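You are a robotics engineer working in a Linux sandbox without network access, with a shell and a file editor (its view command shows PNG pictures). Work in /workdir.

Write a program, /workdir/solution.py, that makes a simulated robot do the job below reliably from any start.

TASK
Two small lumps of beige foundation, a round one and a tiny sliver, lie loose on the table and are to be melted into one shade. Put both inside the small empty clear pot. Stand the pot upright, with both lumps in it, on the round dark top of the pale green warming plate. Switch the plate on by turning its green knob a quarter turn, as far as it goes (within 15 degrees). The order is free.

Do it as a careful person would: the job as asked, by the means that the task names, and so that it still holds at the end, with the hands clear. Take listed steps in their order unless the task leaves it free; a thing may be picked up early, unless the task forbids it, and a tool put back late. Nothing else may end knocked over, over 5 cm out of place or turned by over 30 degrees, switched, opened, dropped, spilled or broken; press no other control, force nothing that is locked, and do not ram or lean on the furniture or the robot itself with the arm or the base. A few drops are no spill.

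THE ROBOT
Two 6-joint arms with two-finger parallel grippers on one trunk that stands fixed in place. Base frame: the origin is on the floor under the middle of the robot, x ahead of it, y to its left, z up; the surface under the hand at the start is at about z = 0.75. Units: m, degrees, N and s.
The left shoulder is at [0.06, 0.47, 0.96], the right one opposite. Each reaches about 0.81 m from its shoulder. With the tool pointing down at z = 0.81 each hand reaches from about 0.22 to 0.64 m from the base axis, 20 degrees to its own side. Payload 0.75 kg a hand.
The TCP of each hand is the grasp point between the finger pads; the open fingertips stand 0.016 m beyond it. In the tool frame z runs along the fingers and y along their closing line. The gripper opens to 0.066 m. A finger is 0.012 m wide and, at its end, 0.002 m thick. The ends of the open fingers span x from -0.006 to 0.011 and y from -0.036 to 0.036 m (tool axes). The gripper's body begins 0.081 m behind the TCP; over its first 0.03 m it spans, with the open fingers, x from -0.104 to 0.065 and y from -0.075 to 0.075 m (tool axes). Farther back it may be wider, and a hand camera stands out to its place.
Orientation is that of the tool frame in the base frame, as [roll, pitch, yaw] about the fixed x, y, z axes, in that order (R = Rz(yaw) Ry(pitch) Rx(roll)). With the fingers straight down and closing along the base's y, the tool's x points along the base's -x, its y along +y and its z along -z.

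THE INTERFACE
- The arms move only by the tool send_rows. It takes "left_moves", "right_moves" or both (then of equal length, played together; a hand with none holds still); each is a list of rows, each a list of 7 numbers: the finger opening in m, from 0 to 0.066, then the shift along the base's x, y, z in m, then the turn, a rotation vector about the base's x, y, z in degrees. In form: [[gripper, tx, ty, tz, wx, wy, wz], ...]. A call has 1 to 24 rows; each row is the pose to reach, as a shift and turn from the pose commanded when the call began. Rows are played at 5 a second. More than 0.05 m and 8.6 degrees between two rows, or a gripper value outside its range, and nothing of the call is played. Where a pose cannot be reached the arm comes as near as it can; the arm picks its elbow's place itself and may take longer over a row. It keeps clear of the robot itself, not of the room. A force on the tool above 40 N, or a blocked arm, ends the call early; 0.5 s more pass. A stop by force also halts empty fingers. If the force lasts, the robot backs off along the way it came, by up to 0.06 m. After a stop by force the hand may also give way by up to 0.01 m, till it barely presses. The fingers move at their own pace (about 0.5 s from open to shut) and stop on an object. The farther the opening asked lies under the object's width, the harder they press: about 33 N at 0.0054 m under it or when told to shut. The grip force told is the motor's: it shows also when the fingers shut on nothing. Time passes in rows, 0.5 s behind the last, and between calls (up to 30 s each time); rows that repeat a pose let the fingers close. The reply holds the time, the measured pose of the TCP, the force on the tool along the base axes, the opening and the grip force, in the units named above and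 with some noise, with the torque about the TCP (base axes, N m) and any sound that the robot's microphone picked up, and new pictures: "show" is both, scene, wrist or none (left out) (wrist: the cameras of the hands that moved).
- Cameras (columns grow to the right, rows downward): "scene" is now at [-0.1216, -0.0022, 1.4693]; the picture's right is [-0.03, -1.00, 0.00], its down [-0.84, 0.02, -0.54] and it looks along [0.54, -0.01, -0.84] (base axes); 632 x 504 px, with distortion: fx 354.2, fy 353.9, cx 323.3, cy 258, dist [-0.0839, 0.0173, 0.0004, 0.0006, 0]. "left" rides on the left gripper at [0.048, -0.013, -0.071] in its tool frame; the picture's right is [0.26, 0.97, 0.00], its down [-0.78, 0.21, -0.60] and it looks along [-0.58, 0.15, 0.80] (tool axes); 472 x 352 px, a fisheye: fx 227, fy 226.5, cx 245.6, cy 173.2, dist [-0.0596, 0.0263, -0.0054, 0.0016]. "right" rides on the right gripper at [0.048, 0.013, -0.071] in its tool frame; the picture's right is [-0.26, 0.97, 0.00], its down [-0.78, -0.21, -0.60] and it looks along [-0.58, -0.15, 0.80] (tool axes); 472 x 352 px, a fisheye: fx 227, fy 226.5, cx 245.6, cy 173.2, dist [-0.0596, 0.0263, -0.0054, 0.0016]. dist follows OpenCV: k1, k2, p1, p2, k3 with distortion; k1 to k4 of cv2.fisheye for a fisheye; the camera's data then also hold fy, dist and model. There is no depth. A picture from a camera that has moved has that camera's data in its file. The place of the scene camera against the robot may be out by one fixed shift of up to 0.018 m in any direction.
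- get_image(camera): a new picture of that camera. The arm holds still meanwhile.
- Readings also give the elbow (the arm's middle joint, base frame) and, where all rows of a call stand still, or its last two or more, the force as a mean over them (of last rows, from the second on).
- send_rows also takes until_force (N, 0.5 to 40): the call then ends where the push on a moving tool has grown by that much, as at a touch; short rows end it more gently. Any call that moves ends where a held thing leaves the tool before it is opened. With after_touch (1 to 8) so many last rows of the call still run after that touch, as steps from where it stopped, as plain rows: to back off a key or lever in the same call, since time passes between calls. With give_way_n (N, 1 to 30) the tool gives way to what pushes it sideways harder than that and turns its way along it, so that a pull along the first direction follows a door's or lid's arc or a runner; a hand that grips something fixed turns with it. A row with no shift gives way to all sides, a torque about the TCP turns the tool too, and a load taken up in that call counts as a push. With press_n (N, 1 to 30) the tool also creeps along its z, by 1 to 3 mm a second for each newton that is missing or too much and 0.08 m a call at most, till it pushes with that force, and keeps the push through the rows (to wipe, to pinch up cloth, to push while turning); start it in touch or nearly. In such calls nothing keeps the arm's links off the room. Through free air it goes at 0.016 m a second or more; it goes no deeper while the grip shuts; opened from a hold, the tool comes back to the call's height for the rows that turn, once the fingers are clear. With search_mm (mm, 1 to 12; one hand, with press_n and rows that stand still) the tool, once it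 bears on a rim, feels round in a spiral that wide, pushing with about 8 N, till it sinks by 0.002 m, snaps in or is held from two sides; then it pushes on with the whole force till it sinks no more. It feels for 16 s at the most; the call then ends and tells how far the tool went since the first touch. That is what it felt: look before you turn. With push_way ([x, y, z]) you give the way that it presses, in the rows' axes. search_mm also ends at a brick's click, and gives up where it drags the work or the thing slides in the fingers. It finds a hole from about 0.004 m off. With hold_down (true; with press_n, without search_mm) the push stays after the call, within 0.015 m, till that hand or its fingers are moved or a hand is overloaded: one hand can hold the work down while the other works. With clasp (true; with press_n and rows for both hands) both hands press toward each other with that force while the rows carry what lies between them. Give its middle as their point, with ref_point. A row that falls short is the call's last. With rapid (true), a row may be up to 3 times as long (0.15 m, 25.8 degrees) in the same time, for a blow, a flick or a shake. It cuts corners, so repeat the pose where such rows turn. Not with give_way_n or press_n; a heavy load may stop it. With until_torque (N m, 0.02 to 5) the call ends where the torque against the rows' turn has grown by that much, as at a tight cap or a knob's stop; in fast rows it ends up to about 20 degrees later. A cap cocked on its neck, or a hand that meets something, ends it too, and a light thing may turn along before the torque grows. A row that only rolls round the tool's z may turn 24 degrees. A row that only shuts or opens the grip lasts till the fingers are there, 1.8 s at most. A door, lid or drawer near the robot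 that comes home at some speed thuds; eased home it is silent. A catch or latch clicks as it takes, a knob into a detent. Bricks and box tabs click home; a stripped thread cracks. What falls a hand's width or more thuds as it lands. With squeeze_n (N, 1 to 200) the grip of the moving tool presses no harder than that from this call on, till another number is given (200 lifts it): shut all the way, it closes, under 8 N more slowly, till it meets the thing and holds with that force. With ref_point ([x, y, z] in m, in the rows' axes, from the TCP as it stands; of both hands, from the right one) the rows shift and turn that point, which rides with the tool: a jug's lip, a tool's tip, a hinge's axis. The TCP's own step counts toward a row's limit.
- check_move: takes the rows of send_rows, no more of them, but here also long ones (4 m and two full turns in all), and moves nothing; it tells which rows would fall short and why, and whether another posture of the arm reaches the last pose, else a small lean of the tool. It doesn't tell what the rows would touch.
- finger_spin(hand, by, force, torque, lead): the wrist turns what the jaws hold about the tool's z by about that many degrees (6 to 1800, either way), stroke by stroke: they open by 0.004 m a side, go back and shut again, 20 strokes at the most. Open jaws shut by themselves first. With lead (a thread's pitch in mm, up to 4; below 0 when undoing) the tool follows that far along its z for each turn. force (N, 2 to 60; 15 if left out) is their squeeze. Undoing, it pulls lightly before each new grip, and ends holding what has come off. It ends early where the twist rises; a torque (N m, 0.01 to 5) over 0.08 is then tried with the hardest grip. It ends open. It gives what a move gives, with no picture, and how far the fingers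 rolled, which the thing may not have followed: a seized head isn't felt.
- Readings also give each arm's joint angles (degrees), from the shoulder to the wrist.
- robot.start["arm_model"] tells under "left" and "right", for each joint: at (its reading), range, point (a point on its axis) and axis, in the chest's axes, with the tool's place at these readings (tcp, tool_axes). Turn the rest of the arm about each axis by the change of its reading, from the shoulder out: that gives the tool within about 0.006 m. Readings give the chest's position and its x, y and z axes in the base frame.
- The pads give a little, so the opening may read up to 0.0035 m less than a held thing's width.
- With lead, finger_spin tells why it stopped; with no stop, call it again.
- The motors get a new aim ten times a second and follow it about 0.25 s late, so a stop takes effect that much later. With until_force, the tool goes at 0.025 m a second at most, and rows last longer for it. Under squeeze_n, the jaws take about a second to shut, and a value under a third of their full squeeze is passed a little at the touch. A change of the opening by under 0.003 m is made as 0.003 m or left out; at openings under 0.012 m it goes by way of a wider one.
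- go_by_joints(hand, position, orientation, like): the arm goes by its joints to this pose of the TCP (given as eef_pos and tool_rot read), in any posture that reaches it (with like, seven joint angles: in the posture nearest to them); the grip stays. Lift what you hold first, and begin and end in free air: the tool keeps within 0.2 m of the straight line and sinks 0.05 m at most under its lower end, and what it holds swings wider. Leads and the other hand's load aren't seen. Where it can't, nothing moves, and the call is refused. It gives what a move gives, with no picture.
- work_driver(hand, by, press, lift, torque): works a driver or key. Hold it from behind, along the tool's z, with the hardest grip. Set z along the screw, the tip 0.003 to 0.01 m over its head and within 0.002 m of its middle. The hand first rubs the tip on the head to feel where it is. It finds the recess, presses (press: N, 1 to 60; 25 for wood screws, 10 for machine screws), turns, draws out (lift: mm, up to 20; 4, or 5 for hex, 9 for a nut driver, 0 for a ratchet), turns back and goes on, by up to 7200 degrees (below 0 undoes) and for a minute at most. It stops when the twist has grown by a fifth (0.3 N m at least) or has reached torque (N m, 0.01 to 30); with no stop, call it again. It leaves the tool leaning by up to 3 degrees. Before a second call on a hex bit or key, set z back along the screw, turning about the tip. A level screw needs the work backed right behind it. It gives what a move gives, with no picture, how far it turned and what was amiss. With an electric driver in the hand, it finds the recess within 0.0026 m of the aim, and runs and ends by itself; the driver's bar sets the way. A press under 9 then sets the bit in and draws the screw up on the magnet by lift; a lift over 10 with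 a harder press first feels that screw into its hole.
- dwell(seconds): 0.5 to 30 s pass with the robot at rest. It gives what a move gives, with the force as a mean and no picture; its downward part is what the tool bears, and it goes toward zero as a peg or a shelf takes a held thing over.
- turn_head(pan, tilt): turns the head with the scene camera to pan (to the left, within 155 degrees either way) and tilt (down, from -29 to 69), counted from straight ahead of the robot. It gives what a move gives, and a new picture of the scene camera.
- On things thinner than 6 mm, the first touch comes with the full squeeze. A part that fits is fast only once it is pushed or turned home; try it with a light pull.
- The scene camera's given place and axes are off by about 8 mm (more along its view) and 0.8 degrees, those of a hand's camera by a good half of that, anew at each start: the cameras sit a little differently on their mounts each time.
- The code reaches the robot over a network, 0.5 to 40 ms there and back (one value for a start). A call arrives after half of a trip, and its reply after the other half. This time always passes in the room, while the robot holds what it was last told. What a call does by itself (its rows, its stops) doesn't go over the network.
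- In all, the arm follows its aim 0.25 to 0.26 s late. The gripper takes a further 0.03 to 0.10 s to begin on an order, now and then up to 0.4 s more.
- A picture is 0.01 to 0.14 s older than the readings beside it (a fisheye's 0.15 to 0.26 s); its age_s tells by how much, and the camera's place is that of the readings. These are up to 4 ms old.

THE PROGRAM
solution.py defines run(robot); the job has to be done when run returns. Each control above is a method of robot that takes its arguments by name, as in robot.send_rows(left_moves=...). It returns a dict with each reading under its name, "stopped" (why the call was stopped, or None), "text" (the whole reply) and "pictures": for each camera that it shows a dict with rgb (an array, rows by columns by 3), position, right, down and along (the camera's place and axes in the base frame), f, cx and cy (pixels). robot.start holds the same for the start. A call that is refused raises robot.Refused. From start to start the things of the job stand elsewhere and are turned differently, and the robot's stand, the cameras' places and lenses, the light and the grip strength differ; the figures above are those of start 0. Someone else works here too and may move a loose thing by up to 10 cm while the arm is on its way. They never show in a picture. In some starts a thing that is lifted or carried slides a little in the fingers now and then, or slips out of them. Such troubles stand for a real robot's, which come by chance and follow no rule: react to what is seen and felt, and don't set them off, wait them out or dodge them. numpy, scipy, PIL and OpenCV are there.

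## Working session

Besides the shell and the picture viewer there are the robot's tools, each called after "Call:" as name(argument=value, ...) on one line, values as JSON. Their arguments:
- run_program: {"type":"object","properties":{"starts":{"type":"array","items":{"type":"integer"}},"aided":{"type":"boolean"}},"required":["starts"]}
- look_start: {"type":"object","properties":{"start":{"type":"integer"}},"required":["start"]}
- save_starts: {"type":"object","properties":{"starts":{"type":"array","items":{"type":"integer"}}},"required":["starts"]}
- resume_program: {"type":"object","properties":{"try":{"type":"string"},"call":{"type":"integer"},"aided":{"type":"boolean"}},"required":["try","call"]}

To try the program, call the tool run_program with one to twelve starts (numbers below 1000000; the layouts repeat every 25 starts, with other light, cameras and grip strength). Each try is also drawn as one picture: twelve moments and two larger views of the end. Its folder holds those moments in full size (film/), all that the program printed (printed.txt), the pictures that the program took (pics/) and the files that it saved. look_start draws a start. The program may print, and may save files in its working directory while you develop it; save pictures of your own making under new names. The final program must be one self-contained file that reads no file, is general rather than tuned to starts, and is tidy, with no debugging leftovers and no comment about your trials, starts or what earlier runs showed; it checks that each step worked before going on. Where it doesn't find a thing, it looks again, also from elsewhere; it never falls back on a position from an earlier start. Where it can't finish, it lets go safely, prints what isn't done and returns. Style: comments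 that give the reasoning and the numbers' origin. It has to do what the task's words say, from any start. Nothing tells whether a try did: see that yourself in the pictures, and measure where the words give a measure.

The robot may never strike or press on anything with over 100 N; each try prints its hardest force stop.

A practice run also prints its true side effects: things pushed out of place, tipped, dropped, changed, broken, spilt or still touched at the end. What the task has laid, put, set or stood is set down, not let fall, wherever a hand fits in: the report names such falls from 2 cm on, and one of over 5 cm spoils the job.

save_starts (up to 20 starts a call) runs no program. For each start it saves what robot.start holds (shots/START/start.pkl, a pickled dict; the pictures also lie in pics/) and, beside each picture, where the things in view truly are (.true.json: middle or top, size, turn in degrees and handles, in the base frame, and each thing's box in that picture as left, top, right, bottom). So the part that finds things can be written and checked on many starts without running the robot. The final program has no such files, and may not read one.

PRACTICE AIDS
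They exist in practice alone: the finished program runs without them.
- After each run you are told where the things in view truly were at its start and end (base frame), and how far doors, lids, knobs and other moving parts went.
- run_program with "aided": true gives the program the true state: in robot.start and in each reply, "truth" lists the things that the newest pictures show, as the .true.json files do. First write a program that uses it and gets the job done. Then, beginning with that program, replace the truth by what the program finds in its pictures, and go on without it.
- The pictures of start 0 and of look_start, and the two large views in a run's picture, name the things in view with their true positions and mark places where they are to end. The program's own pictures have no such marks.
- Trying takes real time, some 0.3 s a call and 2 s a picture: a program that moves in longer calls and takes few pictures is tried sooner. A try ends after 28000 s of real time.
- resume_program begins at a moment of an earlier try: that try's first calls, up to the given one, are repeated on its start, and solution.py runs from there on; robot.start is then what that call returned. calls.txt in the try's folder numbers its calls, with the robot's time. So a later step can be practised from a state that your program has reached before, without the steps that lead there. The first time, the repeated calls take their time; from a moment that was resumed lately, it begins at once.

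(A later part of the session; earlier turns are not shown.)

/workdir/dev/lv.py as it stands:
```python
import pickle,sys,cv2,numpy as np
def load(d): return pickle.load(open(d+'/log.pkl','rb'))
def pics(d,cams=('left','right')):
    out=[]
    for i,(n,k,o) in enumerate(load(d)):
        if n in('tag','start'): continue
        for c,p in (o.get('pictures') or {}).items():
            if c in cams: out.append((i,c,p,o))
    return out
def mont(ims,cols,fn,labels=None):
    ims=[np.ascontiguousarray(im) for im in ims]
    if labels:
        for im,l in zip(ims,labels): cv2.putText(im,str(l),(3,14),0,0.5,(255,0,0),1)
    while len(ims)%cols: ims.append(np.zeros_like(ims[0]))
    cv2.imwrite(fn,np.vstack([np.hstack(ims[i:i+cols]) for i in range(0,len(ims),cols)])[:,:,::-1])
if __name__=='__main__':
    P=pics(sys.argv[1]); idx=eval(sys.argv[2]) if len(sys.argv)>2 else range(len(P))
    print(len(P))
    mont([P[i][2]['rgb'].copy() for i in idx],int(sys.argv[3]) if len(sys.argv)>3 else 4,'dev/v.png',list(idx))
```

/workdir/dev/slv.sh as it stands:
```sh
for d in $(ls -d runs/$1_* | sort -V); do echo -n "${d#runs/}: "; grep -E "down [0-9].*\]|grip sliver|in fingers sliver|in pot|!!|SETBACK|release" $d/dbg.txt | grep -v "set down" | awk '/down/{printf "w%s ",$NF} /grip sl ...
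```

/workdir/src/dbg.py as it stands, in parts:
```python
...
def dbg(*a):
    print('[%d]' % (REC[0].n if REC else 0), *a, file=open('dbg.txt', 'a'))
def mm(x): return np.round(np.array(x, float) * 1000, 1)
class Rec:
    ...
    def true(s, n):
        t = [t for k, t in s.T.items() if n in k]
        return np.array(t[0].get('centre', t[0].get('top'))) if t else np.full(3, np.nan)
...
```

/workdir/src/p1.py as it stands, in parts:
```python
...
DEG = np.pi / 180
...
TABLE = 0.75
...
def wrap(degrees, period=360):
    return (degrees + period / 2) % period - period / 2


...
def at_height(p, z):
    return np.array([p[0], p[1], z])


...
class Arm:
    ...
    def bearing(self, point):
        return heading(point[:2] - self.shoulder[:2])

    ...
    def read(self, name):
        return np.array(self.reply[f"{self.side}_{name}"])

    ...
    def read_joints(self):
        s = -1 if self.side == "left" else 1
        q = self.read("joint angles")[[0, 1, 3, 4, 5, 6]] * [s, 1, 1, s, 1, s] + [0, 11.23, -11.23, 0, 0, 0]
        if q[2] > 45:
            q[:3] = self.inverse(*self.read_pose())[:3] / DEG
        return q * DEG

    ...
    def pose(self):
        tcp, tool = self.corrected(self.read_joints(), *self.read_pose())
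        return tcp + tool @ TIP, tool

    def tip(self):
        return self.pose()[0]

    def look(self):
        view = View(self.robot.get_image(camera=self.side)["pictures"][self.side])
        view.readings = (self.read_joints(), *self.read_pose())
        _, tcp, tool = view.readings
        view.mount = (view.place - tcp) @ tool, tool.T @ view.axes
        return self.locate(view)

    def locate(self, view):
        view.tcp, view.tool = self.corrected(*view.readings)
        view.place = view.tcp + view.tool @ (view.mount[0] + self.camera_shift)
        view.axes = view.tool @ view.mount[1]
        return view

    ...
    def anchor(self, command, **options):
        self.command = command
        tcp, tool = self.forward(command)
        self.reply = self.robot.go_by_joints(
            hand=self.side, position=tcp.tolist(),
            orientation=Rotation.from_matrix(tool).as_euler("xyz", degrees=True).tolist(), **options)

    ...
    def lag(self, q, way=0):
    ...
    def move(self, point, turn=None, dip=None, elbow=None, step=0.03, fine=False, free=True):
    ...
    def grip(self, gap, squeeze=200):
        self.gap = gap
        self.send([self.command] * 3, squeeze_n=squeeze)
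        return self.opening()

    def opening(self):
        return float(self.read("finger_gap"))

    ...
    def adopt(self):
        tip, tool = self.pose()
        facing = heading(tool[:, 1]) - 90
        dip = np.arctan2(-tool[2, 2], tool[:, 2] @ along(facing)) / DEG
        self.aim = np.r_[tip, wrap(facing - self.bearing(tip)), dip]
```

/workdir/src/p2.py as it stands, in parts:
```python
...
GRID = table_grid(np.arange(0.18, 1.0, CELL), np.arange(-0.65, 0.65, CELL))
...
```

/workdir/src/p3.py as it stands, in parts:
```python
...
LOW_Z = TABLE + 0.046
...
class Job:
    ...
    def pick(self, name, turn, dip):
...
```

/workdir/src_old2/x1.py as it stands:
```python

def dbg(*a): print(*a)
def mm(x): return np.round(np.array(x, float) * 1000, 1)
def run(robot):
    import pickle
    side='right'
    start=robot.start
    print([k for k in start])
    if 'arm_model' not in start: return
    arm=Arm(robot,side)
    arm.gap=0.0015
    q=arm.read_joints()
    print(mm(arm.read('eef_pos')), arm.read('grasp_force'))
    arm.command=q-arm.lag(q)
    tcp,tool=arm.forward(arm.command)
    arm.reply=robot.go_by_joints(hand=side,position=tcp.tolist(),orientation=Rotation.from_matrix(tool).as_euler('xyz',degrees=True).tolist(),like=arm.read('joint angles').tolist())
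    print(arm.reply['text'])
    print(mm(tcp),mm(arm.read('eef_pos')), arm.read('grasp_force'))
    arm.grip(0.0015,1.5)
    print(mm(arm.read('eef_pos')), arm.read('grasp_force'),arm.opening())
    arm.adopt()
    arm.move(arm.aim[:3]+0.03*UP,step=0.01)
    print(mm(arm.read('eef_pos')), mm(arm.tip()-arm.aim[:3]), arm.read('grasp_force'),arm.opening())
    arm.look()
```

```bash
cd /workdir && cat dev/cv.py; python3 dev/cv.py runs/030_start40 "[107,117,121,129,136,145,151,159,164,166,192,199,203,210,216,246]" 4 1; sh dev/slv.sh 030
```

```text
"""cv.py RUN calls [cols] [crop]: pictures by call number"""
import sys,pickle,cv2,numpy as np
sys.path.insert(0,'/workdir/dev')
from lv import mont
L=[e for e in pickle.load(open(sys.argv[1]+'/log.pkl','rb')) if e[0]!='tag']
ims=[];lab=[]
for i in eval(sys.argv[2]):
    while not L[i][2].get('pictures'): i+=1
    c,p=list(L[i][2]['pictures'].items())[0]; im=p['rgb']
    if c=='scene': im=cv2.resize(im[140:340,140:408],(472,352),interpolation=cv2.INTER_CUBIC)
    if len(sys.argv)>4: im=cv2.resize(im[50:200,170:330],None,fx=2,fy=2,interpolation=cv2.INTER_CUBIC)
    ims.append(im.copy()); lab.append(i)
mont(ims,int(sys.argv[3]) if len(sys.argv)>3 else 4,'dev/v.png',lab)
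030_start26: POT0.0 w4.5 G2.5/0.3N f36.75@2.5,z47 R2.0 f0.5@7.7,z6 POT55.0 w16.5 R14.3 POT252.75 
030_start27: POT0.0 w4.5 G2.3/1.8N f34.5@2.0,z47 R2.0 f30.5@8.1,z49 R1.2 f0.0@6.7,z3 POT109.75 w16.3 R13.9 POT261.5 
030_start28: POT0.0 w4.7 G2.3/1.1N f24.0@2.1,z48 R0.0 f0.0@6.0,z3 POT165.0 w16.4 R14.6 POT310.25 
030_start31: POT0.0 w4.8 G2.7/0.3N f16.75@2.7,z49 R2.2 f0.0@8.3,z3 POT135.25 w16.2 R14.7 POT274.5 
030_start33: POT0.0 w4.4 G2.5/1.2N f36.0@2.5,z48 R1.6 f0.0@7.3,z8 POT48.0 w16.0 R14.7 POT251.25 
030_start34: POT0.0 w4.5 G2.6/0.5N f29.0@2.6,z48 R1.4 f0.0@6.7,z6 POT111.75 w16.5 R14.2 POT279.25 
030_start35: POT0.0 w4.4 G2.2/0.1N f23.5@2.2,z48 R0.0 f77.5@5.9,z45 R2.0 f0.0@7.9,z10 POT32.25 w16.4 R14.3 POT261.25 
030_start36: POT0.0 w4.5 G3.0/0.4N f34.25@2.7,z47 R1.5 f0.0@7.2,z3 POT145.0 w16.2 R14.7 POT284.0 
030_start37: POT0.0 w4.4 G2.9/0.6N f31.0@2.9,z49 !! R1.9 f0.0@8.3,z10 POT96.25 w16.5 R14.5 POT319.5 
030_start38: POT0.0 w4.7 G3.0/0.2N f29.25@3.0,z47 R0.0 f0.0@6.0,z3 POT137.25 w16.5 R14.5 POT328.25 
030_start39: POT0.0 w4.9 G2.5/0.5N f32.25@2.5,z48 !! R2.0 f53.75@8.0,z46 R0.8 f65.0@6.0,z43 R1.0 f0.0@8.0,z5 POT243.0 w16.4 R12.7 POT398.0 
030_start40: POT0.0 w5.1 G2.1/0.3N f8.75@2.1,z48 R0.0 f49.0@6.3,z47 R1.0 f47.0@6.6,z47 R0.0 f21.25@5.9,z46 R1.8 f56.0@7.7,z17 R2.1 f34.0@8.0,z17 R0.7 f0.0@7.3,z15 POT50.5 w16.8 R14.7 POT237.0 
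```

View /workdir/dev/v.png

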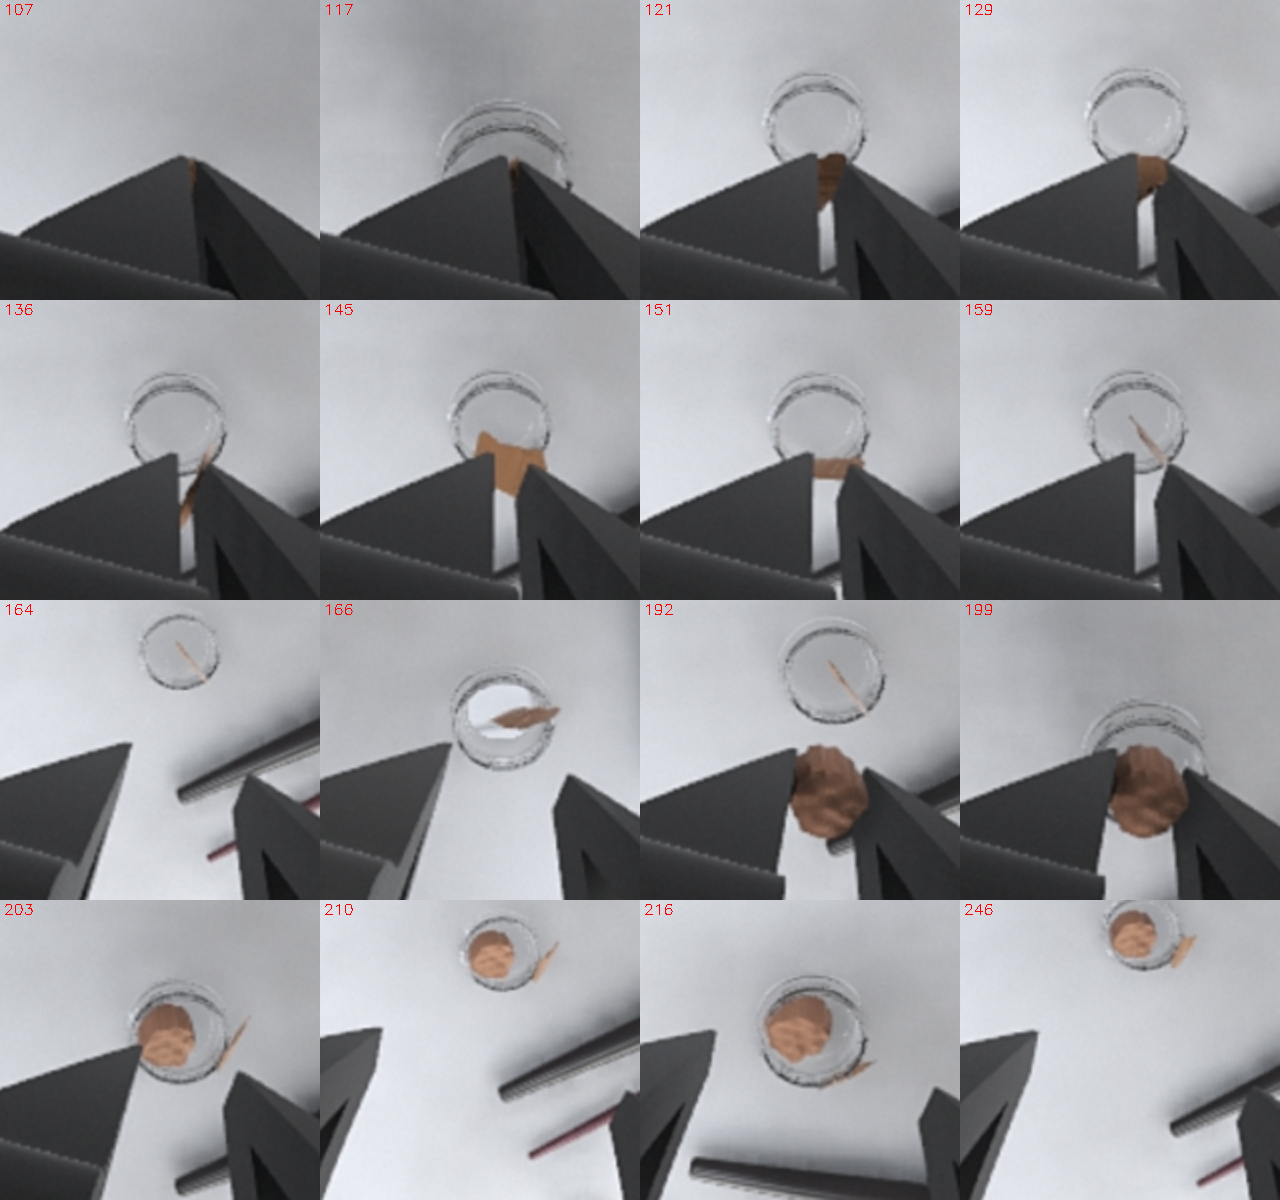

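```bash
cd /workdir && ls dev; ls runs | tr '\n' ' '; cat src/x1.py; for r in 019 020 021 022 023 024 025 026 027 028 029; do sh dev/slv.sh $r 2>/dev/null | cut -c1-170; done
```

```text
a1.py
a2.py
a3.py
a4.py
a5.py
a6.py
a7.py
a8.py
alt1.py
alt2.py
arm1.py
calls.py
cm.py
cv.py
ds.py
e1.py
e2.py
e3.py
e4.py
e5.py
e6.py
e7.py
e8.py
e9.py
kin.py
last.py
lay.py
lv.py
m0.png
m1.png
m2.png
m3.png
m4.png
mkpots.py
mont.py
obs.pkl
pots.pkl
slv.sh
sum.py
tab.py
tr.py
v.png
v1.py
v2.py
v3.py
v4.py
v5.py
v6.py
vis0.py
x1.py
x2.py
x3.py
x4.py
xlib.py
003_start0 004_start3 005_start23 005_start7 005_start9 006_start0 006_start4 007_start0 008_start12 008_start15 008_start17 008_start22 008_start23 008_start3 008_start4 008_start9 009_start0 009_start11 010_start0 010_start3 011_start0 011_start12 011_start3 012_start0 013_start12 014_start3 015_start0 016_start0 017_start0 018_start0 019_start0 020_start0 021_start0 021_start10 021_start24 022_start1 022_start4 022_start5 022_start6 022_start7 022_start8 023_start5 024_start4 025_start1 025_start13 025_start14 025_start16 025_start2 025_start8 026_start10 026_start11 026_start12 026_start15 026_start17 026_start18 026_start19 026_start20 026_start21 026_start23 026_start3 026_start9 027_start3 028_start21 028_start22 028_start24 028_start25 028_start29 028_start3 028_start30 028_start32 029_start16 029_start19 029_start2 029_start20 029_start21 029_start22 029_start3 029_start8 030_start26 030_start27 030_start28 030_start31 030_start33 030_start34 030_start35 030_start36 030_start37 030_start38 030_start39 030_start40 
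def dbg(*a): print(*a)
def mm(x): return np.round(np.array(x, float) * 1000, 1)
def run(robot):
    arm=Arm(robot,'left')
    arm.gap=0.048
    q=arm.read_joints()
    arm.command=q-arm.lag(q)
    def show(t): print(t, np.round(arm.read_joints()/DEG,1).tolist(), arm.read('contact_force').tolist(), arm.reply['stopped'] and arm.reply['stopped'][:20])
    show('start')
    for bias,step in ((0,1.0),(-0.6,1.0),(-1,1.0),(0,1.0),(-0.6,2.9),(-1,2.9),(0,2.9)):
        way=np.array([0,-1,bias,0,0,0])
        path=[q-np.array([0,step*DEG*i,0,0,0,0]) for i in range(1,4)]
        try:
            arm.send([p-arm.lag(p,way) for p in path]); q=path[-1]
        except Setback as s:
            q=arm.read_joints()
        show((bias,step))
019_start0: w16.2 
020_start0: w16.3 !! 
021_start0: w4.6 G1.6/3.0N w9.4 G1.9/0.5N w6.5 G1.4/1.2N w6.5 G1.1/0.0N SETBACK SETBACK w7.8 G1.4/2.6N 
021_start10: w4.6 G1.5/2.8N w9.3 G2.0/0.2N w8.5 G1.8/1.0N SETBACK SETBACK SETBACK SETBACK 
021_start24: w4.7 G1.6/3.1N w9.5 !! G1.2/0.7N w9.2 G1.8/0.3N SETBACK SETBACK SETBACK w8.4 G1.4/2.9N 
022_start1: POT0.0 w4.4 !! G1.4/2.7N R1.4 POT95.25 w16.2 SETBACK POT94.0 w16.1 SETBACK POT93.75 w17.5 SETBACK POT93.75 w15.0 SETBACK POT94.25 w14.6 SETBACK 
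022_start4: POT0.0 w4.9 !! G1.6/1.2N R1.4 POT132.0 w16.4 R14.4 POT311.5 
022_start5: POT0.0 w4.8 G1.8/2.3N !! R1.4 POT0.0 SETBACK POT0.0 w9.9 G1.1/0.1N SETBACK POT0.0 w9.0 !! G1.8/1.5N R1.8 POT47.0 w17.0 R14.4 POT261.25 !! SETBACK POT263.5 
022_start6: POT0.0 w4.7 G2.1/2.0N R1.7 R2.1 R0.8 R1.7 R1.3 R2.1 POT0.0 SETBACK POT0.0 w11.0 G2.1/0.1N R2.1 POT0.0 SETBACK POT0.0 w12.2 G0.4/0.0N R0.4 R2.1 POT76.0 w16.5 R
022_start7: POT0.0 w4.8 !! G1.3/2.0N R1.3 POT68.25 w16.5 R14.0 POT257.0 !! SETBACK POT260.5 
022_start8: POT0.0 w4.8 G1.9/1.8N R1.6 POT0.0 SETBACK POT0.0 w9.3 G3.5/1.0N !! R1.9 POT0.0 SETBACK POT0.0 w16.5 R14.4 POT205.25 
023_start5: 
024_start4: 
025_start1: POT0.0 w4.7 !! G1.6/2.4N f29.5@1.4,z48 R1.4 f0.0@8.9,z3 POT121.0 w16.3 !! R11.4 POT296.25 
025_start2: POT0.0 w5.1 G0.0/26.4N f4.75@2.0,z48 R2.0 f2.5@7.8,z10 R1.4 f2.25@8.8,z10 R1.7 f6.25@7.5,z10 R2.0 f6.0@8.2,z10 R0.7 f4.0@9.5,z10 R2.0 f5.5@8.2,z10 R1.4 f0.0@8
025_start8: POT0.0 w4.6 !! G0.0/26.4N f14.5@1.6,z49 R1.6 f1.0@9.0,z8 POT77.5 w16.5 R14.4 POT266.0 SETBACK SETBACK SETBACK SETBACK POT265.25 
025_start13: POT0.0 w4.7 G2.3/1.3N f8.75@1.9,z47 R1.9 f17.0@8.0,z46 R1.5 f0.0@8.0,z3 POT109.75 w16.4 R14.4 POT263.5 
025_start14: POT0.0 w4.5 !! G1.6/2.6N f21.75@1.4,z47 R1.4 f0.0@8.8,z4 POT111.5 w16.2 R14.2 POT303.5 
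025_start16: POT0.0 w4.5 G2.1/1.4N f32.75@2.1,z48 R2.1 f22.75@8.0,z46 R1.5 f14.75@8.8,z46 R1.9 f2.5@7.8,z4 R2.1 f5.25@8.0,z4 R1.5 f0.75@9.0,z4 POT107.5 w16.2 R13.2 POT265
026_start3: POT0.0 w4.4 !! G1.4/2.3N f29.5@1.4,z48 R1.4 f0.0@8.8,z1 POT0.0 SETBACK POT0.0 w10.0 G2.0/0.5N f22.25@2.0,z51 R2.0 f82.25@7.7,z50 R1.6 f0.0@9.4,z7 POT86.5 w16.
026_start9: POT0.0 w4.7 G1.9/1.4N f20.0@1.7,z48 R1.7 f20.75@7.4,z45 R1.5 f0.0@8.9,z3 POT117.75 w16.7 R14.4 POT309.5 
026_start10: POT0.0 w4.6 !! G1.3/1.1N f21.25@1.3,z48 R1.5 f0.0@8.8,z9 POT41.5 w16.5 R14.0 POT244.75 
026_start11: POT0.0 w4.5 G2.3/1.0N f32.0@2.1,z49 !! R2.1 f6.5@8.2,z43 R1.3 f3.25@8.4,z3 POT253.25 w16.3 R13.0 POT291.25 
026_start12: POT0.0 w4.7 G2.1/1.5N f24.5@2.1,z48 R2.1 f0.0@8.0,z6 POT51.25 w16.2 R14.7 POT254.0 
026_start15: POT0.0 w4.7 !! G1.6/2.4N f8.25@1.6,z47 R1.3 f0.0@8.8,z3 POT115.25 w16.4 R13.5 POT295.25 
026_start17: POT0.0 w4.6 G2.2/0.2N f20.25@1.2,z50 R1.0 f0.0@8.0,z3 POT204.25 w16.2 R12.8 POT328.0 
026_start18: POT0.0 w4.6 G2.0/2.0N f30.25@1.9,z48 R1.9 f23.25@7.7,z47 R0.0 f0.0@7.8,z4 POT180.0 w16.4 R14.5 POT336.25 
026_start19: POT0.0 w4.5 !! G1.6/2.7N f25.25@1.6,z49 R1.4 f20.5@8.4,z41 R0.4 f27.5@9.0,z40 R2.0 f25.5@8.2,z41 R0.4 f2.75@8.8,z4 POT113.5 w16.0 R14.4 POT273.5 
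026_start20: POT0.0 w4.1 G1.7/2.0N f23.25@1.7,z47 !! R1.5 f23.0@7.2,z47 R1.7 f16.0@7.4,z49 R1.5 f12.5@7.0,z44 R1.1 f0.0@8.2,z3 POT199.75 w15.9 R14.6 POT331.5 
026_start21: POT0.0 w4.4 G2.2/1.3N f27.0@2.2,z48 !! R1.8 f12.0@7.4,z43 R1.9 f25.25@7.8,z45 R1.9 f0.0@8.0,z1 SETBACK POT0.0 w13.5 G1.8/3.3N !! f10.25@0.6,z43 R0.6 f0.0@7.4
026_start23: POT0.0 w4.8 G1.5/3.4N f17.25@1.5,z48 R1.5 f25.75@7.4,z43 R1.9 f0.0@8.1,z7 POT59.5 w16.2 R14.4 POT270.5 
027_start3: 
028_start3: !! SETBACK !! SETBACK POT0.0 w4.3 !! G1.6/1.0N f31.5@1.6,z49 R1.4 f0.0@7.0,z6 POT103.25 w16.3 R14.6 POT302.0 !! SETBACK 
028_start21: POT0.0 w4.3 G1.8/1.8N f29.75@1.8,z47 R1.8 f15.5@7.5,z47 R1.8 f15.75@7.4,z47 R1.9 f8.75@8.0,z41 R1.9 f0.0@8.0,z5 POT74.25 w16.1 R14.6 POT253.75 
028_start22: POT0.0 w4.1 G2.2/0.1N f9.0@2.2,z50 R1.8 f0.0@7.5,z2 POT0.0 SETBACK POT0.0 w12.9 G2.9/1.6N !! f0.0@0.7,z2 SETBACK POT0.0 w7.8 G2.0/3.3N !! f0.0@1.1,z1 SETBACK
028_start24: POT0.0 w4.5 G1.8/2.3N f27.0@1.8,z49 R1.6 f27.75@7.6,z45 R2.1 f7.5@8.0,z43 POT56.75 w15.9 R12.6 POT259.5 
028_start25: POT0.0 w4.5 G1.5/3.1N f27.75@1.4,z48 R1.4 f0.0@8.8,z3 POT120.25 w16.3 R14.3 POT288.0 
028_start29: POT0.0 w4.9 !! G1.7/2.8N f22.5@1.4,z46 R1.4 f0.0@8.8,z6 POT97.5 w16.7 R14.3 POT295.0 
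028_start30: POT0.0 w4.5 G1.9/2.5N f30.5@1.5,z48 !! R1.5 f24.5@7.1,z47 R0.0 f0.0@7.7,z3 POT187.75 w16.1 R14.3 POT276.75 
028_start32: POT0.0 w4.2 G1.6/3.4N f22.0@1.3,z48 R1.3 f0.0@8.6,z12 POT21.5 w15.9 R14.1 POT272.75 
029_start2: POT0.0 w5.2 G3.4/0.0N f8.0@3.4,z50 R3.4 f24.75@8.8,z47 R1.4 f0.0@8.5,z11 POT32.0 
029_start3: POT0.0 w4.4 G2.3/1.2N f32.0@2.3,z48 R2.2 f26.0@8.5,z47 R0.9 f0.0@7.7,z4 POT91.5 
029_start8: POT0.0 w4.8 G2.2/0.9N f22.0@2.2,z49 R2.2 f23.0@8.6,z46 R1.0 f0.0@8.0,z7 POT31.0 
029_start16: POT0.0 w4.7 G2.3/0.4N f34.0@2.3,z49 R2.3 f21.25@8.6,z46 R1.9 f20.5@7.8,z47 R2.1 f0.0@8.2,z8 POT49.75 
029_start19: POT0.0 w4.3 G2.2/1.7N f31.5@2.2,z48 R2.2 f21.75@8.4,z47 R1.6 f0.0@7.2,z3 POT107.25 
029_start20: POT0.0 w4.3 G2.5/1.0N f35.25@2.5,z49 R2.3 f22.5@8.6,z47 R1.9 f29.25@7.8,z46 R1.7 f33.25@9.3,z44 R2.1 f3.5@8.0,z44 R0.6 f4.75@9.1,z44 R1.1 f3.25@8.2,z45 R2.1 
029_start21: POT0.0 w4.4 G2.4/1.1N f32.75@2.2,z49 R2.2 f16.25@8.6,z48 R1.8 f15.5@7.5,z48 R1.9 f58.5@7.8,z47 R0.6 f0.0@7.4,z3 POT107.75 
029_start22: POT0.0 w4.2 G2.2/0.7N f34.0@2.2,z47 R2.2 f24.75@8.6,z47 R0.0 f3.5@7.9,z9 POT15.5 
```

```bash
cd /workdir && cat > src/x2.py <<'EOF'


def setup(robot, off, cam, lift, gap):
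    job = Job(robot); arm = job.arm = job.arms[0]
    arm.offsets, arm.lift, arm.camera_shift = np.r_[0, off] * DEG, lift / 1000, np.array(cam) / 1000
    arm.gap = gap
    q = arm.read_joints()
    arm.anchor(q - arm.lag(q), like=arm.read("joint angles").tolist())
    arm.adopt()
    job.room = np.full(GRID.shape[:2], 0.1)
    def show(t):
        v = arm.look()
        s = robot.true('almond foundation p')
        dbg(t, 'gap', mm(arm.opening()), 'F', arm.read('grasp_force'), 'sliver-tip (tool)', mm((s - arm.tip()) @ arm.pose()[1]), 'z', mm(s[2] - TABLE), robot.T['almond foundation piece'].get('size'))
        return s[2] - TABLE
    return job, arm, show
EOF
cat > src/x3.py <<'EOF'
def run(robot):
    job, arm, show = setup(robot, [-0.6, 0.17, -0.6, -1.77, -0.12], [-1.43, -5.21, 2.51], -2.5, 0.003)
    show('held')
    arm.grip(0.009); show('open 9')
    for i in range(3):
        arm.reply = robot.dwell(seconds=20); show('dwell')
    arm.grip(0.066); show('open 66')
    for i in range(2):
        arm.reply = robot.send_rows(left_moves=[[g,0,0,0,0,0,0] for g in (0.02,0.066)*6]); show('flutter')
    for a in (0.01, 0.03, 0.06):
        arm.reply = robot.send_rows(left_moves=[[0.066,0,0,z,0,0,0] for z in (a,0)*5], rapid=True); show('shake %g' % a)
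EOF
cat src/p1.py src/p2.py src/p3.py src/x2.py src/x3.py src/dbg.py > solution.py
```

```text
(no output)
```

Call:
resume_program(try="030_start40", call=106, aided=true)

```text
start 40: the program ran to its end; ended at 259 s after 22 calls; force stops 0; side effects: none; picture: runs/031_start40/film.png
truly, at the start (base frame, m): almond foundation piece middle [0.269, 0.1, 0.753]; sample pot middle [0.377, 0.152, 0.758], turned 158.0 degrees; sand foundation piece middle [0.289, 0.02, 0.756]; warming plate top [0.769, 0.229, 0.774], turned -160.0 degrees; warming plate knob middle [0.717, 0.278, 0.779], turned to 0.0 degrees (shut 0.0, open 90.0); green cosmetic spatula middle [0.489, -0.067, 0.756], turned 6.0 degrees; metal tamper middle [0.525, 0.12, 0.775], turned -90.0 degrees; foundation brush middle [0.435, 0.203, 0.757], turned 88.0 degrees; small lip brush middle [0.466, 0.19, 0.754], turned 93.0 degrees; palette lid middle [0.64, -0.1, 0.762], turned to -0.0 degrees (shut 0.0, open 175.0); black makeup palette middle [0.64, -0.1, 0.756], turned -89.0 degrees; white work board middle [0.57, -0.245, 0.751], turned -88.0 degrees; sand cream pan middle [0.662, -0.073, 0.756], turned -90.0 degrees; sand foundation stick middle [0.613, -0.228, 0.784], turned 90.0 degrees
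truly, at the end (base frame, m): almond foundation piece middle [0.265, 0.091, 0.751]; sample pot middle [0.377, 0.152, 0.758], turned 158.0 degrees; sand foundation piece middle [0.289, 0.02, 0.756]; warming plate top [0.76, 0.23, 0.774], turned -158.0 degrees; warming plate knob middle [0.706, 0.277, 0.779], turned to 89.9 degrees (shut 0.0, open 90.0); foundation brush middle [0.435, 0.203, 0.757], turned 88.0 degrees; small lip brush middle [0.466, 0.19, 0.754], turned 93.0 degrees; metal tamper middle [0.525, 0.12, 0.775], turned -90.0 degrees; green cosmetic spatula middle [0.489, -0.067, 0.756], turned 6.0 degrees; palette lid middle [0.64, -0.1, 0.762], turned to -0.0 degrees (shut 0.0, open 175.0); black makeup palette middle [0.64, -0.1, 0.756], turned -89.0 degrees; sand cream pan middle [0.662, -0.073, 0.756], turned -90.0 degrees; cocoa foundation stick middle [0.63, -0.456, 0.784], turned 90.0 degrees; chestnut foundation stick middle [0.626, -0.415, 0.784], turned 90.0 degrees; amber foundation stick middle [0.623, -0.379, 0.784], turned 90.0 degrees; toffee foundation stick middle [0.617, -0.344, 0.784], turned 90.0 degrees
truly, parts that move: warming plate knob turns from 0 (shut) to 90 (open) degrees: 0 at the start, 0 to 90 on the way, 89.9 at the end; palette lid turns from 0 (shut) to 175 (open) degrees: -0 at the start, -0 to -0 on the way, -0 at the end; top organiser drawer slides from 0 (shut) to 90 (open) mm: 0 at the start, 0 to 0 on the way, 0 at the end; middle organiser drawer slides from 0 (shut) to 90 (open) mm: 0 at the start, 0 to 0 on the way, 0 at the end; bottom organiser drawer slides from 0 (shut) to 90 (open) mm: 0 at the start, 0 to 0 on the way, 0 at the end
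```

```bash
cd /workdir && cat runs/031*/dbg.txt
```

```text
[2] held gap 2.1 F 0.9 sliver-tip (tool) [ 5.6  1.1 -3.9] z 48.0 None
[4] open 9 gap 8.4 F 0.1 sliver-tip (tool) [  8.5 -10.2  43.2] z 1.0 None
[6] dwell gap 8.4 F 0.1 sliver-tip (tool) [ 8.5 -9.9 43.5] z 1.0 None
[8] dwell gap 8.4 F 0.0 sliver-tip (tool) [ 8.3 -9.8 43.4] z 1.0 None
[10] dwell gap 8.4 F 0.1 sliver-tip (tool) [ 8.2 -9.9 43.4] z 1.0 None
[12] open 66 gap 65.8 F 0.0 sliver-tip (tool) [ 8.6 -9.8 43.8] z 1.0 None
[14] flutter gap 66.1 F 0.0 sliver-tip (tool) [ 8.7 -9.5 44. ] z 1.0 None
[16] flutter gap 65.8 F 0.0 sliver-tip (tool) [ 8.6 -9.5 44. ] z 1.0 None
[18] shake 0.01 gap 65.8 F 0.0 sliver-tip (tool) [  8.1 -10.2  44.2] z 1.0 None
[20] shake 0.03 gap 65.8 F 0.1 sliver-tip (tool) [10.6 -6.1 50.9] z 1.0 None
[22] shake 0.06 gap 65.8 F 0.0 sliver-tip (tool) [10.9 -5.3 51.8] z 1.0 None
```

```bash
cd /workdir; for s in 20 21 16 3; do grep 'cam \|offsets\|lifted\|touch' runs/029_start$s/dbg.txt | cut -c1-110; done; python3 dev/cv.py runs/029_start20 "$(grep 'in fingers' runs/029_start20/dbg.txt | sed 's/\[\([0-9]*\)\].*/\1/' | head -8 | tr '\n' ',' | sed 's/^/[/;s/$/]/')" 4 1
```

```text
[8] cam [ 6.72 -0.46 -3.42] [-0.06  0.29  0.08 -0.31]
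[23] offsets [-0.39  0.1  -1.62 -0.62 -0.25  0.1  -8.8  -5.06] [-0.28 -0.24 -0.23  0.14  0.3  -0.03 -0.2  -0.0
[43] touch [755.5 755.3 752.6 751.7 751.7 751.7 751.7]
[48] lifted 2.5 1.1
[10] cam [0.77 0.72 2.27] [ 0.   -0.02 -0.    0.02]
[25] offsets [ 0.12  0.3   5.51  0.33  0.73 -0.62 27.57 18.97] [ 0.03 -0.08  0.05 -0.55 -0.12  0.19  0.41  0.5
[45] touch [755.8 755.2 753.2 751.9 751.8 751.8 751.7 751.7]
[51] lifted 2.2 0.8
[10] cam [-6.46  5.18  7.97] [ 0.04 -0.23 -0.07  0.24]
[25] offsets [-0.94  0.37 -2.65  0.89 -0.95  0.94 -9.52 -7.53] [-0.4  -0.23 -0.62 -0.12  0.49  0.29  0.12 -0.1
[43] touch [754.  754.  754.  753.9 753.9 753.9]
[48] lifted 2.3 1.1
[8] cam [ 5.24  6.11 -0.87] [-0.08  0.44  0.12 -0.46]
[23] offsets [ -0.6    0.21  -3.88  -0.6   -1.     0.14 -15.12  -8.2 ] [-0.22 -0.71 -0.36 -0.11 -0.12  0.05  0
[43] touch [754.8 754.8 752.3 752.3 752.3 752.3 752.3]
[48] lifted 2.3 0.9
```

View /workdir/dev/v.png

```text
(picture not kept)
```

```bash
cd /workdir && cat > src/x3.py <<'EOF'
def run(robot):
    job, arm, show = setup(robot, [-0.39, 0.1, -1.62, -0.62, -0.25], [6.72, -0.46, -3.42], -1.6, 0.0027)
    show('held')
    arm.grip(0.009); show('open 9')
    arm.reply = robot.dwell(seconds=10); show('dwell')
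    arm.grip(0.016); show('open 16')
    for i in range(2):
        arm.reply = robot.dwell(seconds=20); show('dwell')
    arm.grip(0.066); show('open 66')
    for i in range(1):
        arm.reply = robot.send_rows(left_moves=[[g,0,0,0,0,0,0] for g in (0.02,0.066)*6]); show('flutter')
    for a in (0.01, 0.03, 0.06):
        arm.reply = robot.send_rows(left_moves=[[0.066,0,0,z,0,0,0] for z in (a,0)*5], rapid=True); show('shake %g' % a)
EOF
cat src/p1.py src/p2.py src/p3.py src/x2.py src/x3.py src/dbg.py > solution.py
```

```text
(no output)
```

Call:
resume_program(try="029_start20", call=48, aided=true)

```text
start 20: the program ran to its end; ended at 144 s after 22 calls; force stops 0; side effects: none; picture: runs/032_start20/film.png
truly, at the start (base frame, m): almond foundation piece middle [0.269, 0.15, 0.753]; sample pot middle [0.409, 0.064, 0.758], turned 153.0 degrees; sand foundation piece middle [0.289, 0.07, 0.756]; warming plate top [0.622, 0.286, 0.774], turned -100.0 degrees; warming plate knob middle [0.553, 0.266, 0.779], turned to 0.0 degrees (shut 0.0, open 90.0); green cosmetic spatula middle [0.489, -0.017, 0.756], turned 6.0 degrees; foundation brush middle [0.435, 0.253, 0.757], turned 88.0 degrees; small lip brush middle [0.465, 0.241, 0.754], turned 93.0 degrees; metal tamper middle [0.525, 0.17, 0.775], turned -90.0 degrees; warming plate middle [0.609, 0.289, 0.762], turned -100.0 degrees; white work board middle [0.57, -0.195, 0.751], turned -88.0 degrees; sand foundation middle [0.613, -0.177, 0.797], slid to -0.0 (shut 0.0, open 0.015); palette lid middle [0.64, -0.05, 0.762], turned to -0.0 degrees (shut 0.0, open 175.0); black makeup palette middle [0.64, -0.05, 0.756], turned -89.0 degrees; sand foundation stick middle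 [0.613, -0.177, 0.784], turned 90.0 degrees; sand cream pan middle [0.662, -0.023, 0.756], turned -90.0 degrees
truly, at the end (base frame, m): almond foundation piece middle [0.292, 0.213, 0.752]; sample pot middle [0.409, 0.064, 0.758], turned 153.0 degrees; sand foundation piece middle [0.289, 0.07, 0.756]; warming plate top [0.622, 0.286, 0.774], turned -100.0 degrees; warming plate knob middle [0.553, 0.266, 0.779], turned to 0.0 degrees (shut 0.0, open 90.0); foundation brush middle [0.435, 0.253, 0.757], turned 88.0 degrees; small lip brush middle [0.465, 0.241, 0.754], turned 93.0 degrees; metal tamper middle [0.525, 0.17, 0.775], turned -90.0 degrees; green cosmetic spatula middle [0.489, -0.017, 0.756], turned 6.0 degrees; warming plate middle [0.609, 0.289, 0.762], turned -100.0 degrees; palette lid middle [0.64, -0.05, 0.762], turned to -0.0 degrees (shut 0.0, open 175.0); black makeup palette middle [0.64, -0.05, 0.756], turned -89.0 degrees; sand cream pan middle [0.662, -0.023, 0.756], turned -90.0 degrees; black hand towel middle [0.582, -0.618, 0.757], its own corners [[0.452, -0.454, 0.755], [0.453, -0.761, 0.755], [0.461, -0.757, 0.76], [0.463, -0.452, 0.76]], 53% lying open; cocoa foundation stick middle [0.63, -0.406, 0.784], turned 90.0 degrees
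truly, parts that move: warming plate knob turns from 0 (shut) to 90 (open) degrees: 0 at the start, 0 to 0 on the way, 0 at the end; sand foundation slides from 0 (shut) to 15 (open) mm: -0 at the start, -0 to -0 on the way, -0 at the end; palette lid turns from 0 (shut) to 175 (open) degrees: -0 at the start, -0 to -0 on the way, -0 at the end; almond foundation slides from 0 (shut) to 15 (open) mm: -0 at the start, -0 to -0 on the way, -0 at the end
```

```bash
cd /workdir && cat runs/032*/dbg.txt
```

```text
[2] held gap 2.5 F 0.8 sliver-tip (tool) [ 0.9  3.4 -3.4] z 49.0 None
[4] open 9 gap 8.7 F 0.1 sliver-tip (tool) [-0.5  3.2 -1.3] z 47.0 None
[6] dwell gap 8.7 F 0.1 sliver-tip (tool) [-0.5  2.8 -1.3] z 47.0 None
[8] open 16 gap 15.8 F 0.1 sliver-tip (tool) [-13.5  68.   43.8] z 2.0 None
[10] dwell gap 15.8 F 0.1 sliver-tip (tool) [-13.6  68.4  43.9] z 2.0 None
[12] dwell gap 15.8 F 0.1 sliver-tip (tool) [-13.7  68.5  43.9] z 2.0 None
[14] open 66 gap 65.9 F 0.1 sliver-tip (tool) [-13.6  68.9  43.8] z 2.0 None
[16] flutter gap 65.7 F 0.1 sliver-tip (tool) [-13.1  68.8  43.2] z 2.0 None
[18] shake 0.01 gap 65.7 F 0.1 sliver-tip (tool) [-14.6  67.1  44.1] z 2.0 None
[20] shake 0.03 gap 65.7 F 0.0 sliver-tip (tool) [-11.   72.   48.8] z 2.0 None
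[22] shake 0.06 gap 65.7 F 0.1 sliver-tip (tool) [-9.7 69.9 52.3] z 2.0 None
```

```bash
cd /workdir && cat > src/x3.py <<'EOF'
def run(robot):
    job, arm, show = setup(robot, [-0.39, 0.1, -1.62, -0.62, -0.25], [6.72, -0.46, -3.42], -1.6, 0.028)
    job.places = {'sliver': at_height(arm.aim, TABLE + 0.003), 'round': np.array([0.289, 0.07, 0.756])}
    grip = arm.grip
    arm.grip = lambda g, s=200: grip(0.003, 1.0) if job.held and g < 0.008 and arm.gap > 0.02 else grip(g, s)
    for i in range(7):
        job.locate('sliver', LOW_Z)
        turn = wrap(job.sliver_heading + 90 - arm.bearing(job.places['sliver']), 180)
        try:
            job.pick('sliver', turn, 90)
        except Setback as e:
            dbg('SETBACK', e); continue
        arm.move(at_height(arm.aim, TABLE + 0.014), step=0.01)
        show('held')
        grip(arm.opening() + 0.006)
        if show('open') > 0.007:
            grip(0.02)
            if show('open 20') > 0.007:
                arm.move(at_height(arm.aim, TABLE + 0.001), step=0.004); show('down')
                arm.move(at_height(arm.aim, TABLE + 0.014), step=0.004)
                if show('up') > 0.007: break
        job.held = None
        arm.move(at_height(arm.aim, LOW_Z)); grip(0.03)
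EOF
cat src/p1.py src/p2.py src/p3.py src/x2.py src/x3.py src/dbg.py > solution.py
```

```text
(no output)
```

Call:
resume_program(try="029_start20", call=35, aided=true)

```text
start 20: the program ran to its end; ended at 101 s after 36 calls; force stops 0; side effects: piece is still touched; picture: runs/033_start20/film.png
truly, at the start (base frame, m): almond foundation piece middle [0.269, 0.15, 0.753]; sample pot middle [0.409, 0.064, 0.758], turned 153.0 degrees; sand foundation piece middle [0.289, 0.07, 0.756]; warming plate top [0.622, 0.286, 0.774], turned -100.0 degrees; warming plate knob middle [0.553, 0.266, 0.779], turned to 0.0 degrees (shut 0.0, open 90.0); green cosmetic spatula middle [0.489, -0.017, 0.756], turned 6.0 degrees; foundation brush middle [0.435, 0.253, 0.757], turned 88.0 degrees; small lip brush middle [0.465, 0.241, 0.754], turned 93.0 degrees; metal tamper middle [0.525, 0.17, 0.775], turned -90.0 degrees; warming plate middle [0.609, 0.289, 0.762], turned -100.0 degrees; white work board middle [0.57, -0.195, 0.751], turned -88.0 degrees; sand foundation middle [0.613, -0.177, 0.797], slid to -0.0 (shut 0.0, open 0.015); palette lid middle [0.64, -0.05, 0.762], turned to -0.0 degrees (shut 0.0, open 175.0); black makeup palette middle [0.64, -0.05, 0.756], turned -89.0 degrees; sand foundation stick middle [0.613, -0.177, 0.784], turned 90.0 degrees; sand cream pan middle [0.662, -0.023, 0.756], turned -90.0 degrees
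truly, at the end (base frame, m): almond foundation piece middle [0.277, 0.15, 0.768]; sample pot middle [0.409, 0.064, 0.758], turned 153.0 degrees; sand foundation piece middle [0.289, 0.07, 0.756]; warming plate top [0.622, 0.286, 0.774], turned -100.0 degrees; warming plate knob middle [0.553, 0.266, 0.779], turned to 0.0 degrees (shut 0.0, open 90.0); foundation brush middle [0.435, 0.253, 0.757], turned 88.0 degrees; small lip brush middle [0.465, 0.241, 0.754], turned 93.0 degrees; metal tamper middle [0.525, 0.17, 0.775], turned -90.0 degrees; green cosmetic spatula middle [0.489, -0.017, 0.756], turned 6.0 degrees; warming plate middle [0.609, 0.289, 0.762], turned -100.0 degrees; palette lid middle [0.64, -0.05, 0.762], turned to -0.0 degrees (shut 0.0, open 175.0); black makeup palette middle [0.64, -0.05, 0.756], turned -89.0 degrees; sand cream pan middle [0.662, -0.023, 0.756], turned -90.0 degrees; black hand towel middle [0.582, -0.618, 0.757], its own corners [[0.452, -0.454, 0.755], [0.453, -0.761, 0.755], [0.461, -0.757, 0.76], [0.463, -0.452, 0.76]], 53% lying open; cocoa foundation stick middle [0.63, -0.406, 0.784], turned 90.0 degrees
truly, parts that move: warming plate knob turns from 0 (shut) to 90 (open) degrees: 0 at the start, 0 to 0 on the way, 0 at the end; sand foundation slides from 0 (shut) to 15 (open) mm: -0 at the start, -0 to -0 on the way, -0 at the end; palette lid turns from 0 (shut) to 175 (open) degrees: -0 at the start, -0 to -0 on the way, -0 at the end; almond foundation slides from 0 (shut) to 15 (open) mm: -0 at the start, -0 to -0 on the way, -0 at the end
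```

```bash
cd /workdir && grep -v touch runs/033*/dbg.txt | cut -c1-150
```

```text
[4] sliver [270.1 148.5 753. ] [3.3 9.6] 1.00 174
[8] sliver [269.5 148.4 753. ] [4.1 9.8] 1.00 174
[18] down 41.25 [ 0.4 -1.8  3. ] 10.5
[22] !! stopped in row 3 (left hand): the held thing left the tool; the commanded pose is now the measured one 2.5 1.2 [-1.4  1.2  0.7]
[24] grip sliver -39.25752859953462 90 2.3 0.5 [-0.5 -0.8  0.4]
[25] lifted 2.3 1.0
[26] in fingers sliver 18.25 gap 2.3 true z 799.0
[28] held gap 2.3 F 0.7 sliver-tip (tool) [ 2.1 -0.2 -2.7] z 17.0 None
[30] open gap 8.6 F 0.0 sliver-tip (tool) [ 2.4  2.6 -2.6] z 17.0 None
[32] open 20 gap 19.6 F 0.0 sliver-tip (tool) [ 2.9  7.4 -2.6] z 17.0 None
[34] down gap 19.6 F 0.0 sliver-tip (tool) [ 2.4  8.5 -3.1] z 4.0 None
[36] up gap 19.6 F 0.1 sliver-tip (tool) [ 3.1  7.5 -3.1] z 18.0 None
```

```bash
cd /workdir && python3 dev/cv.py runs/033_start20 "[18,26,30,32]" 4 1 && sed -i 's/grip(0.003, 1.0) if job.held/grip(g \/ 0.6 * 0.72) if job.held/' src/x3.py && cat src/p1.py src/p2.py src/p3.py src/x2.py src/x3.py src/dbg.py > solution.py
```

```text
(no output)
```

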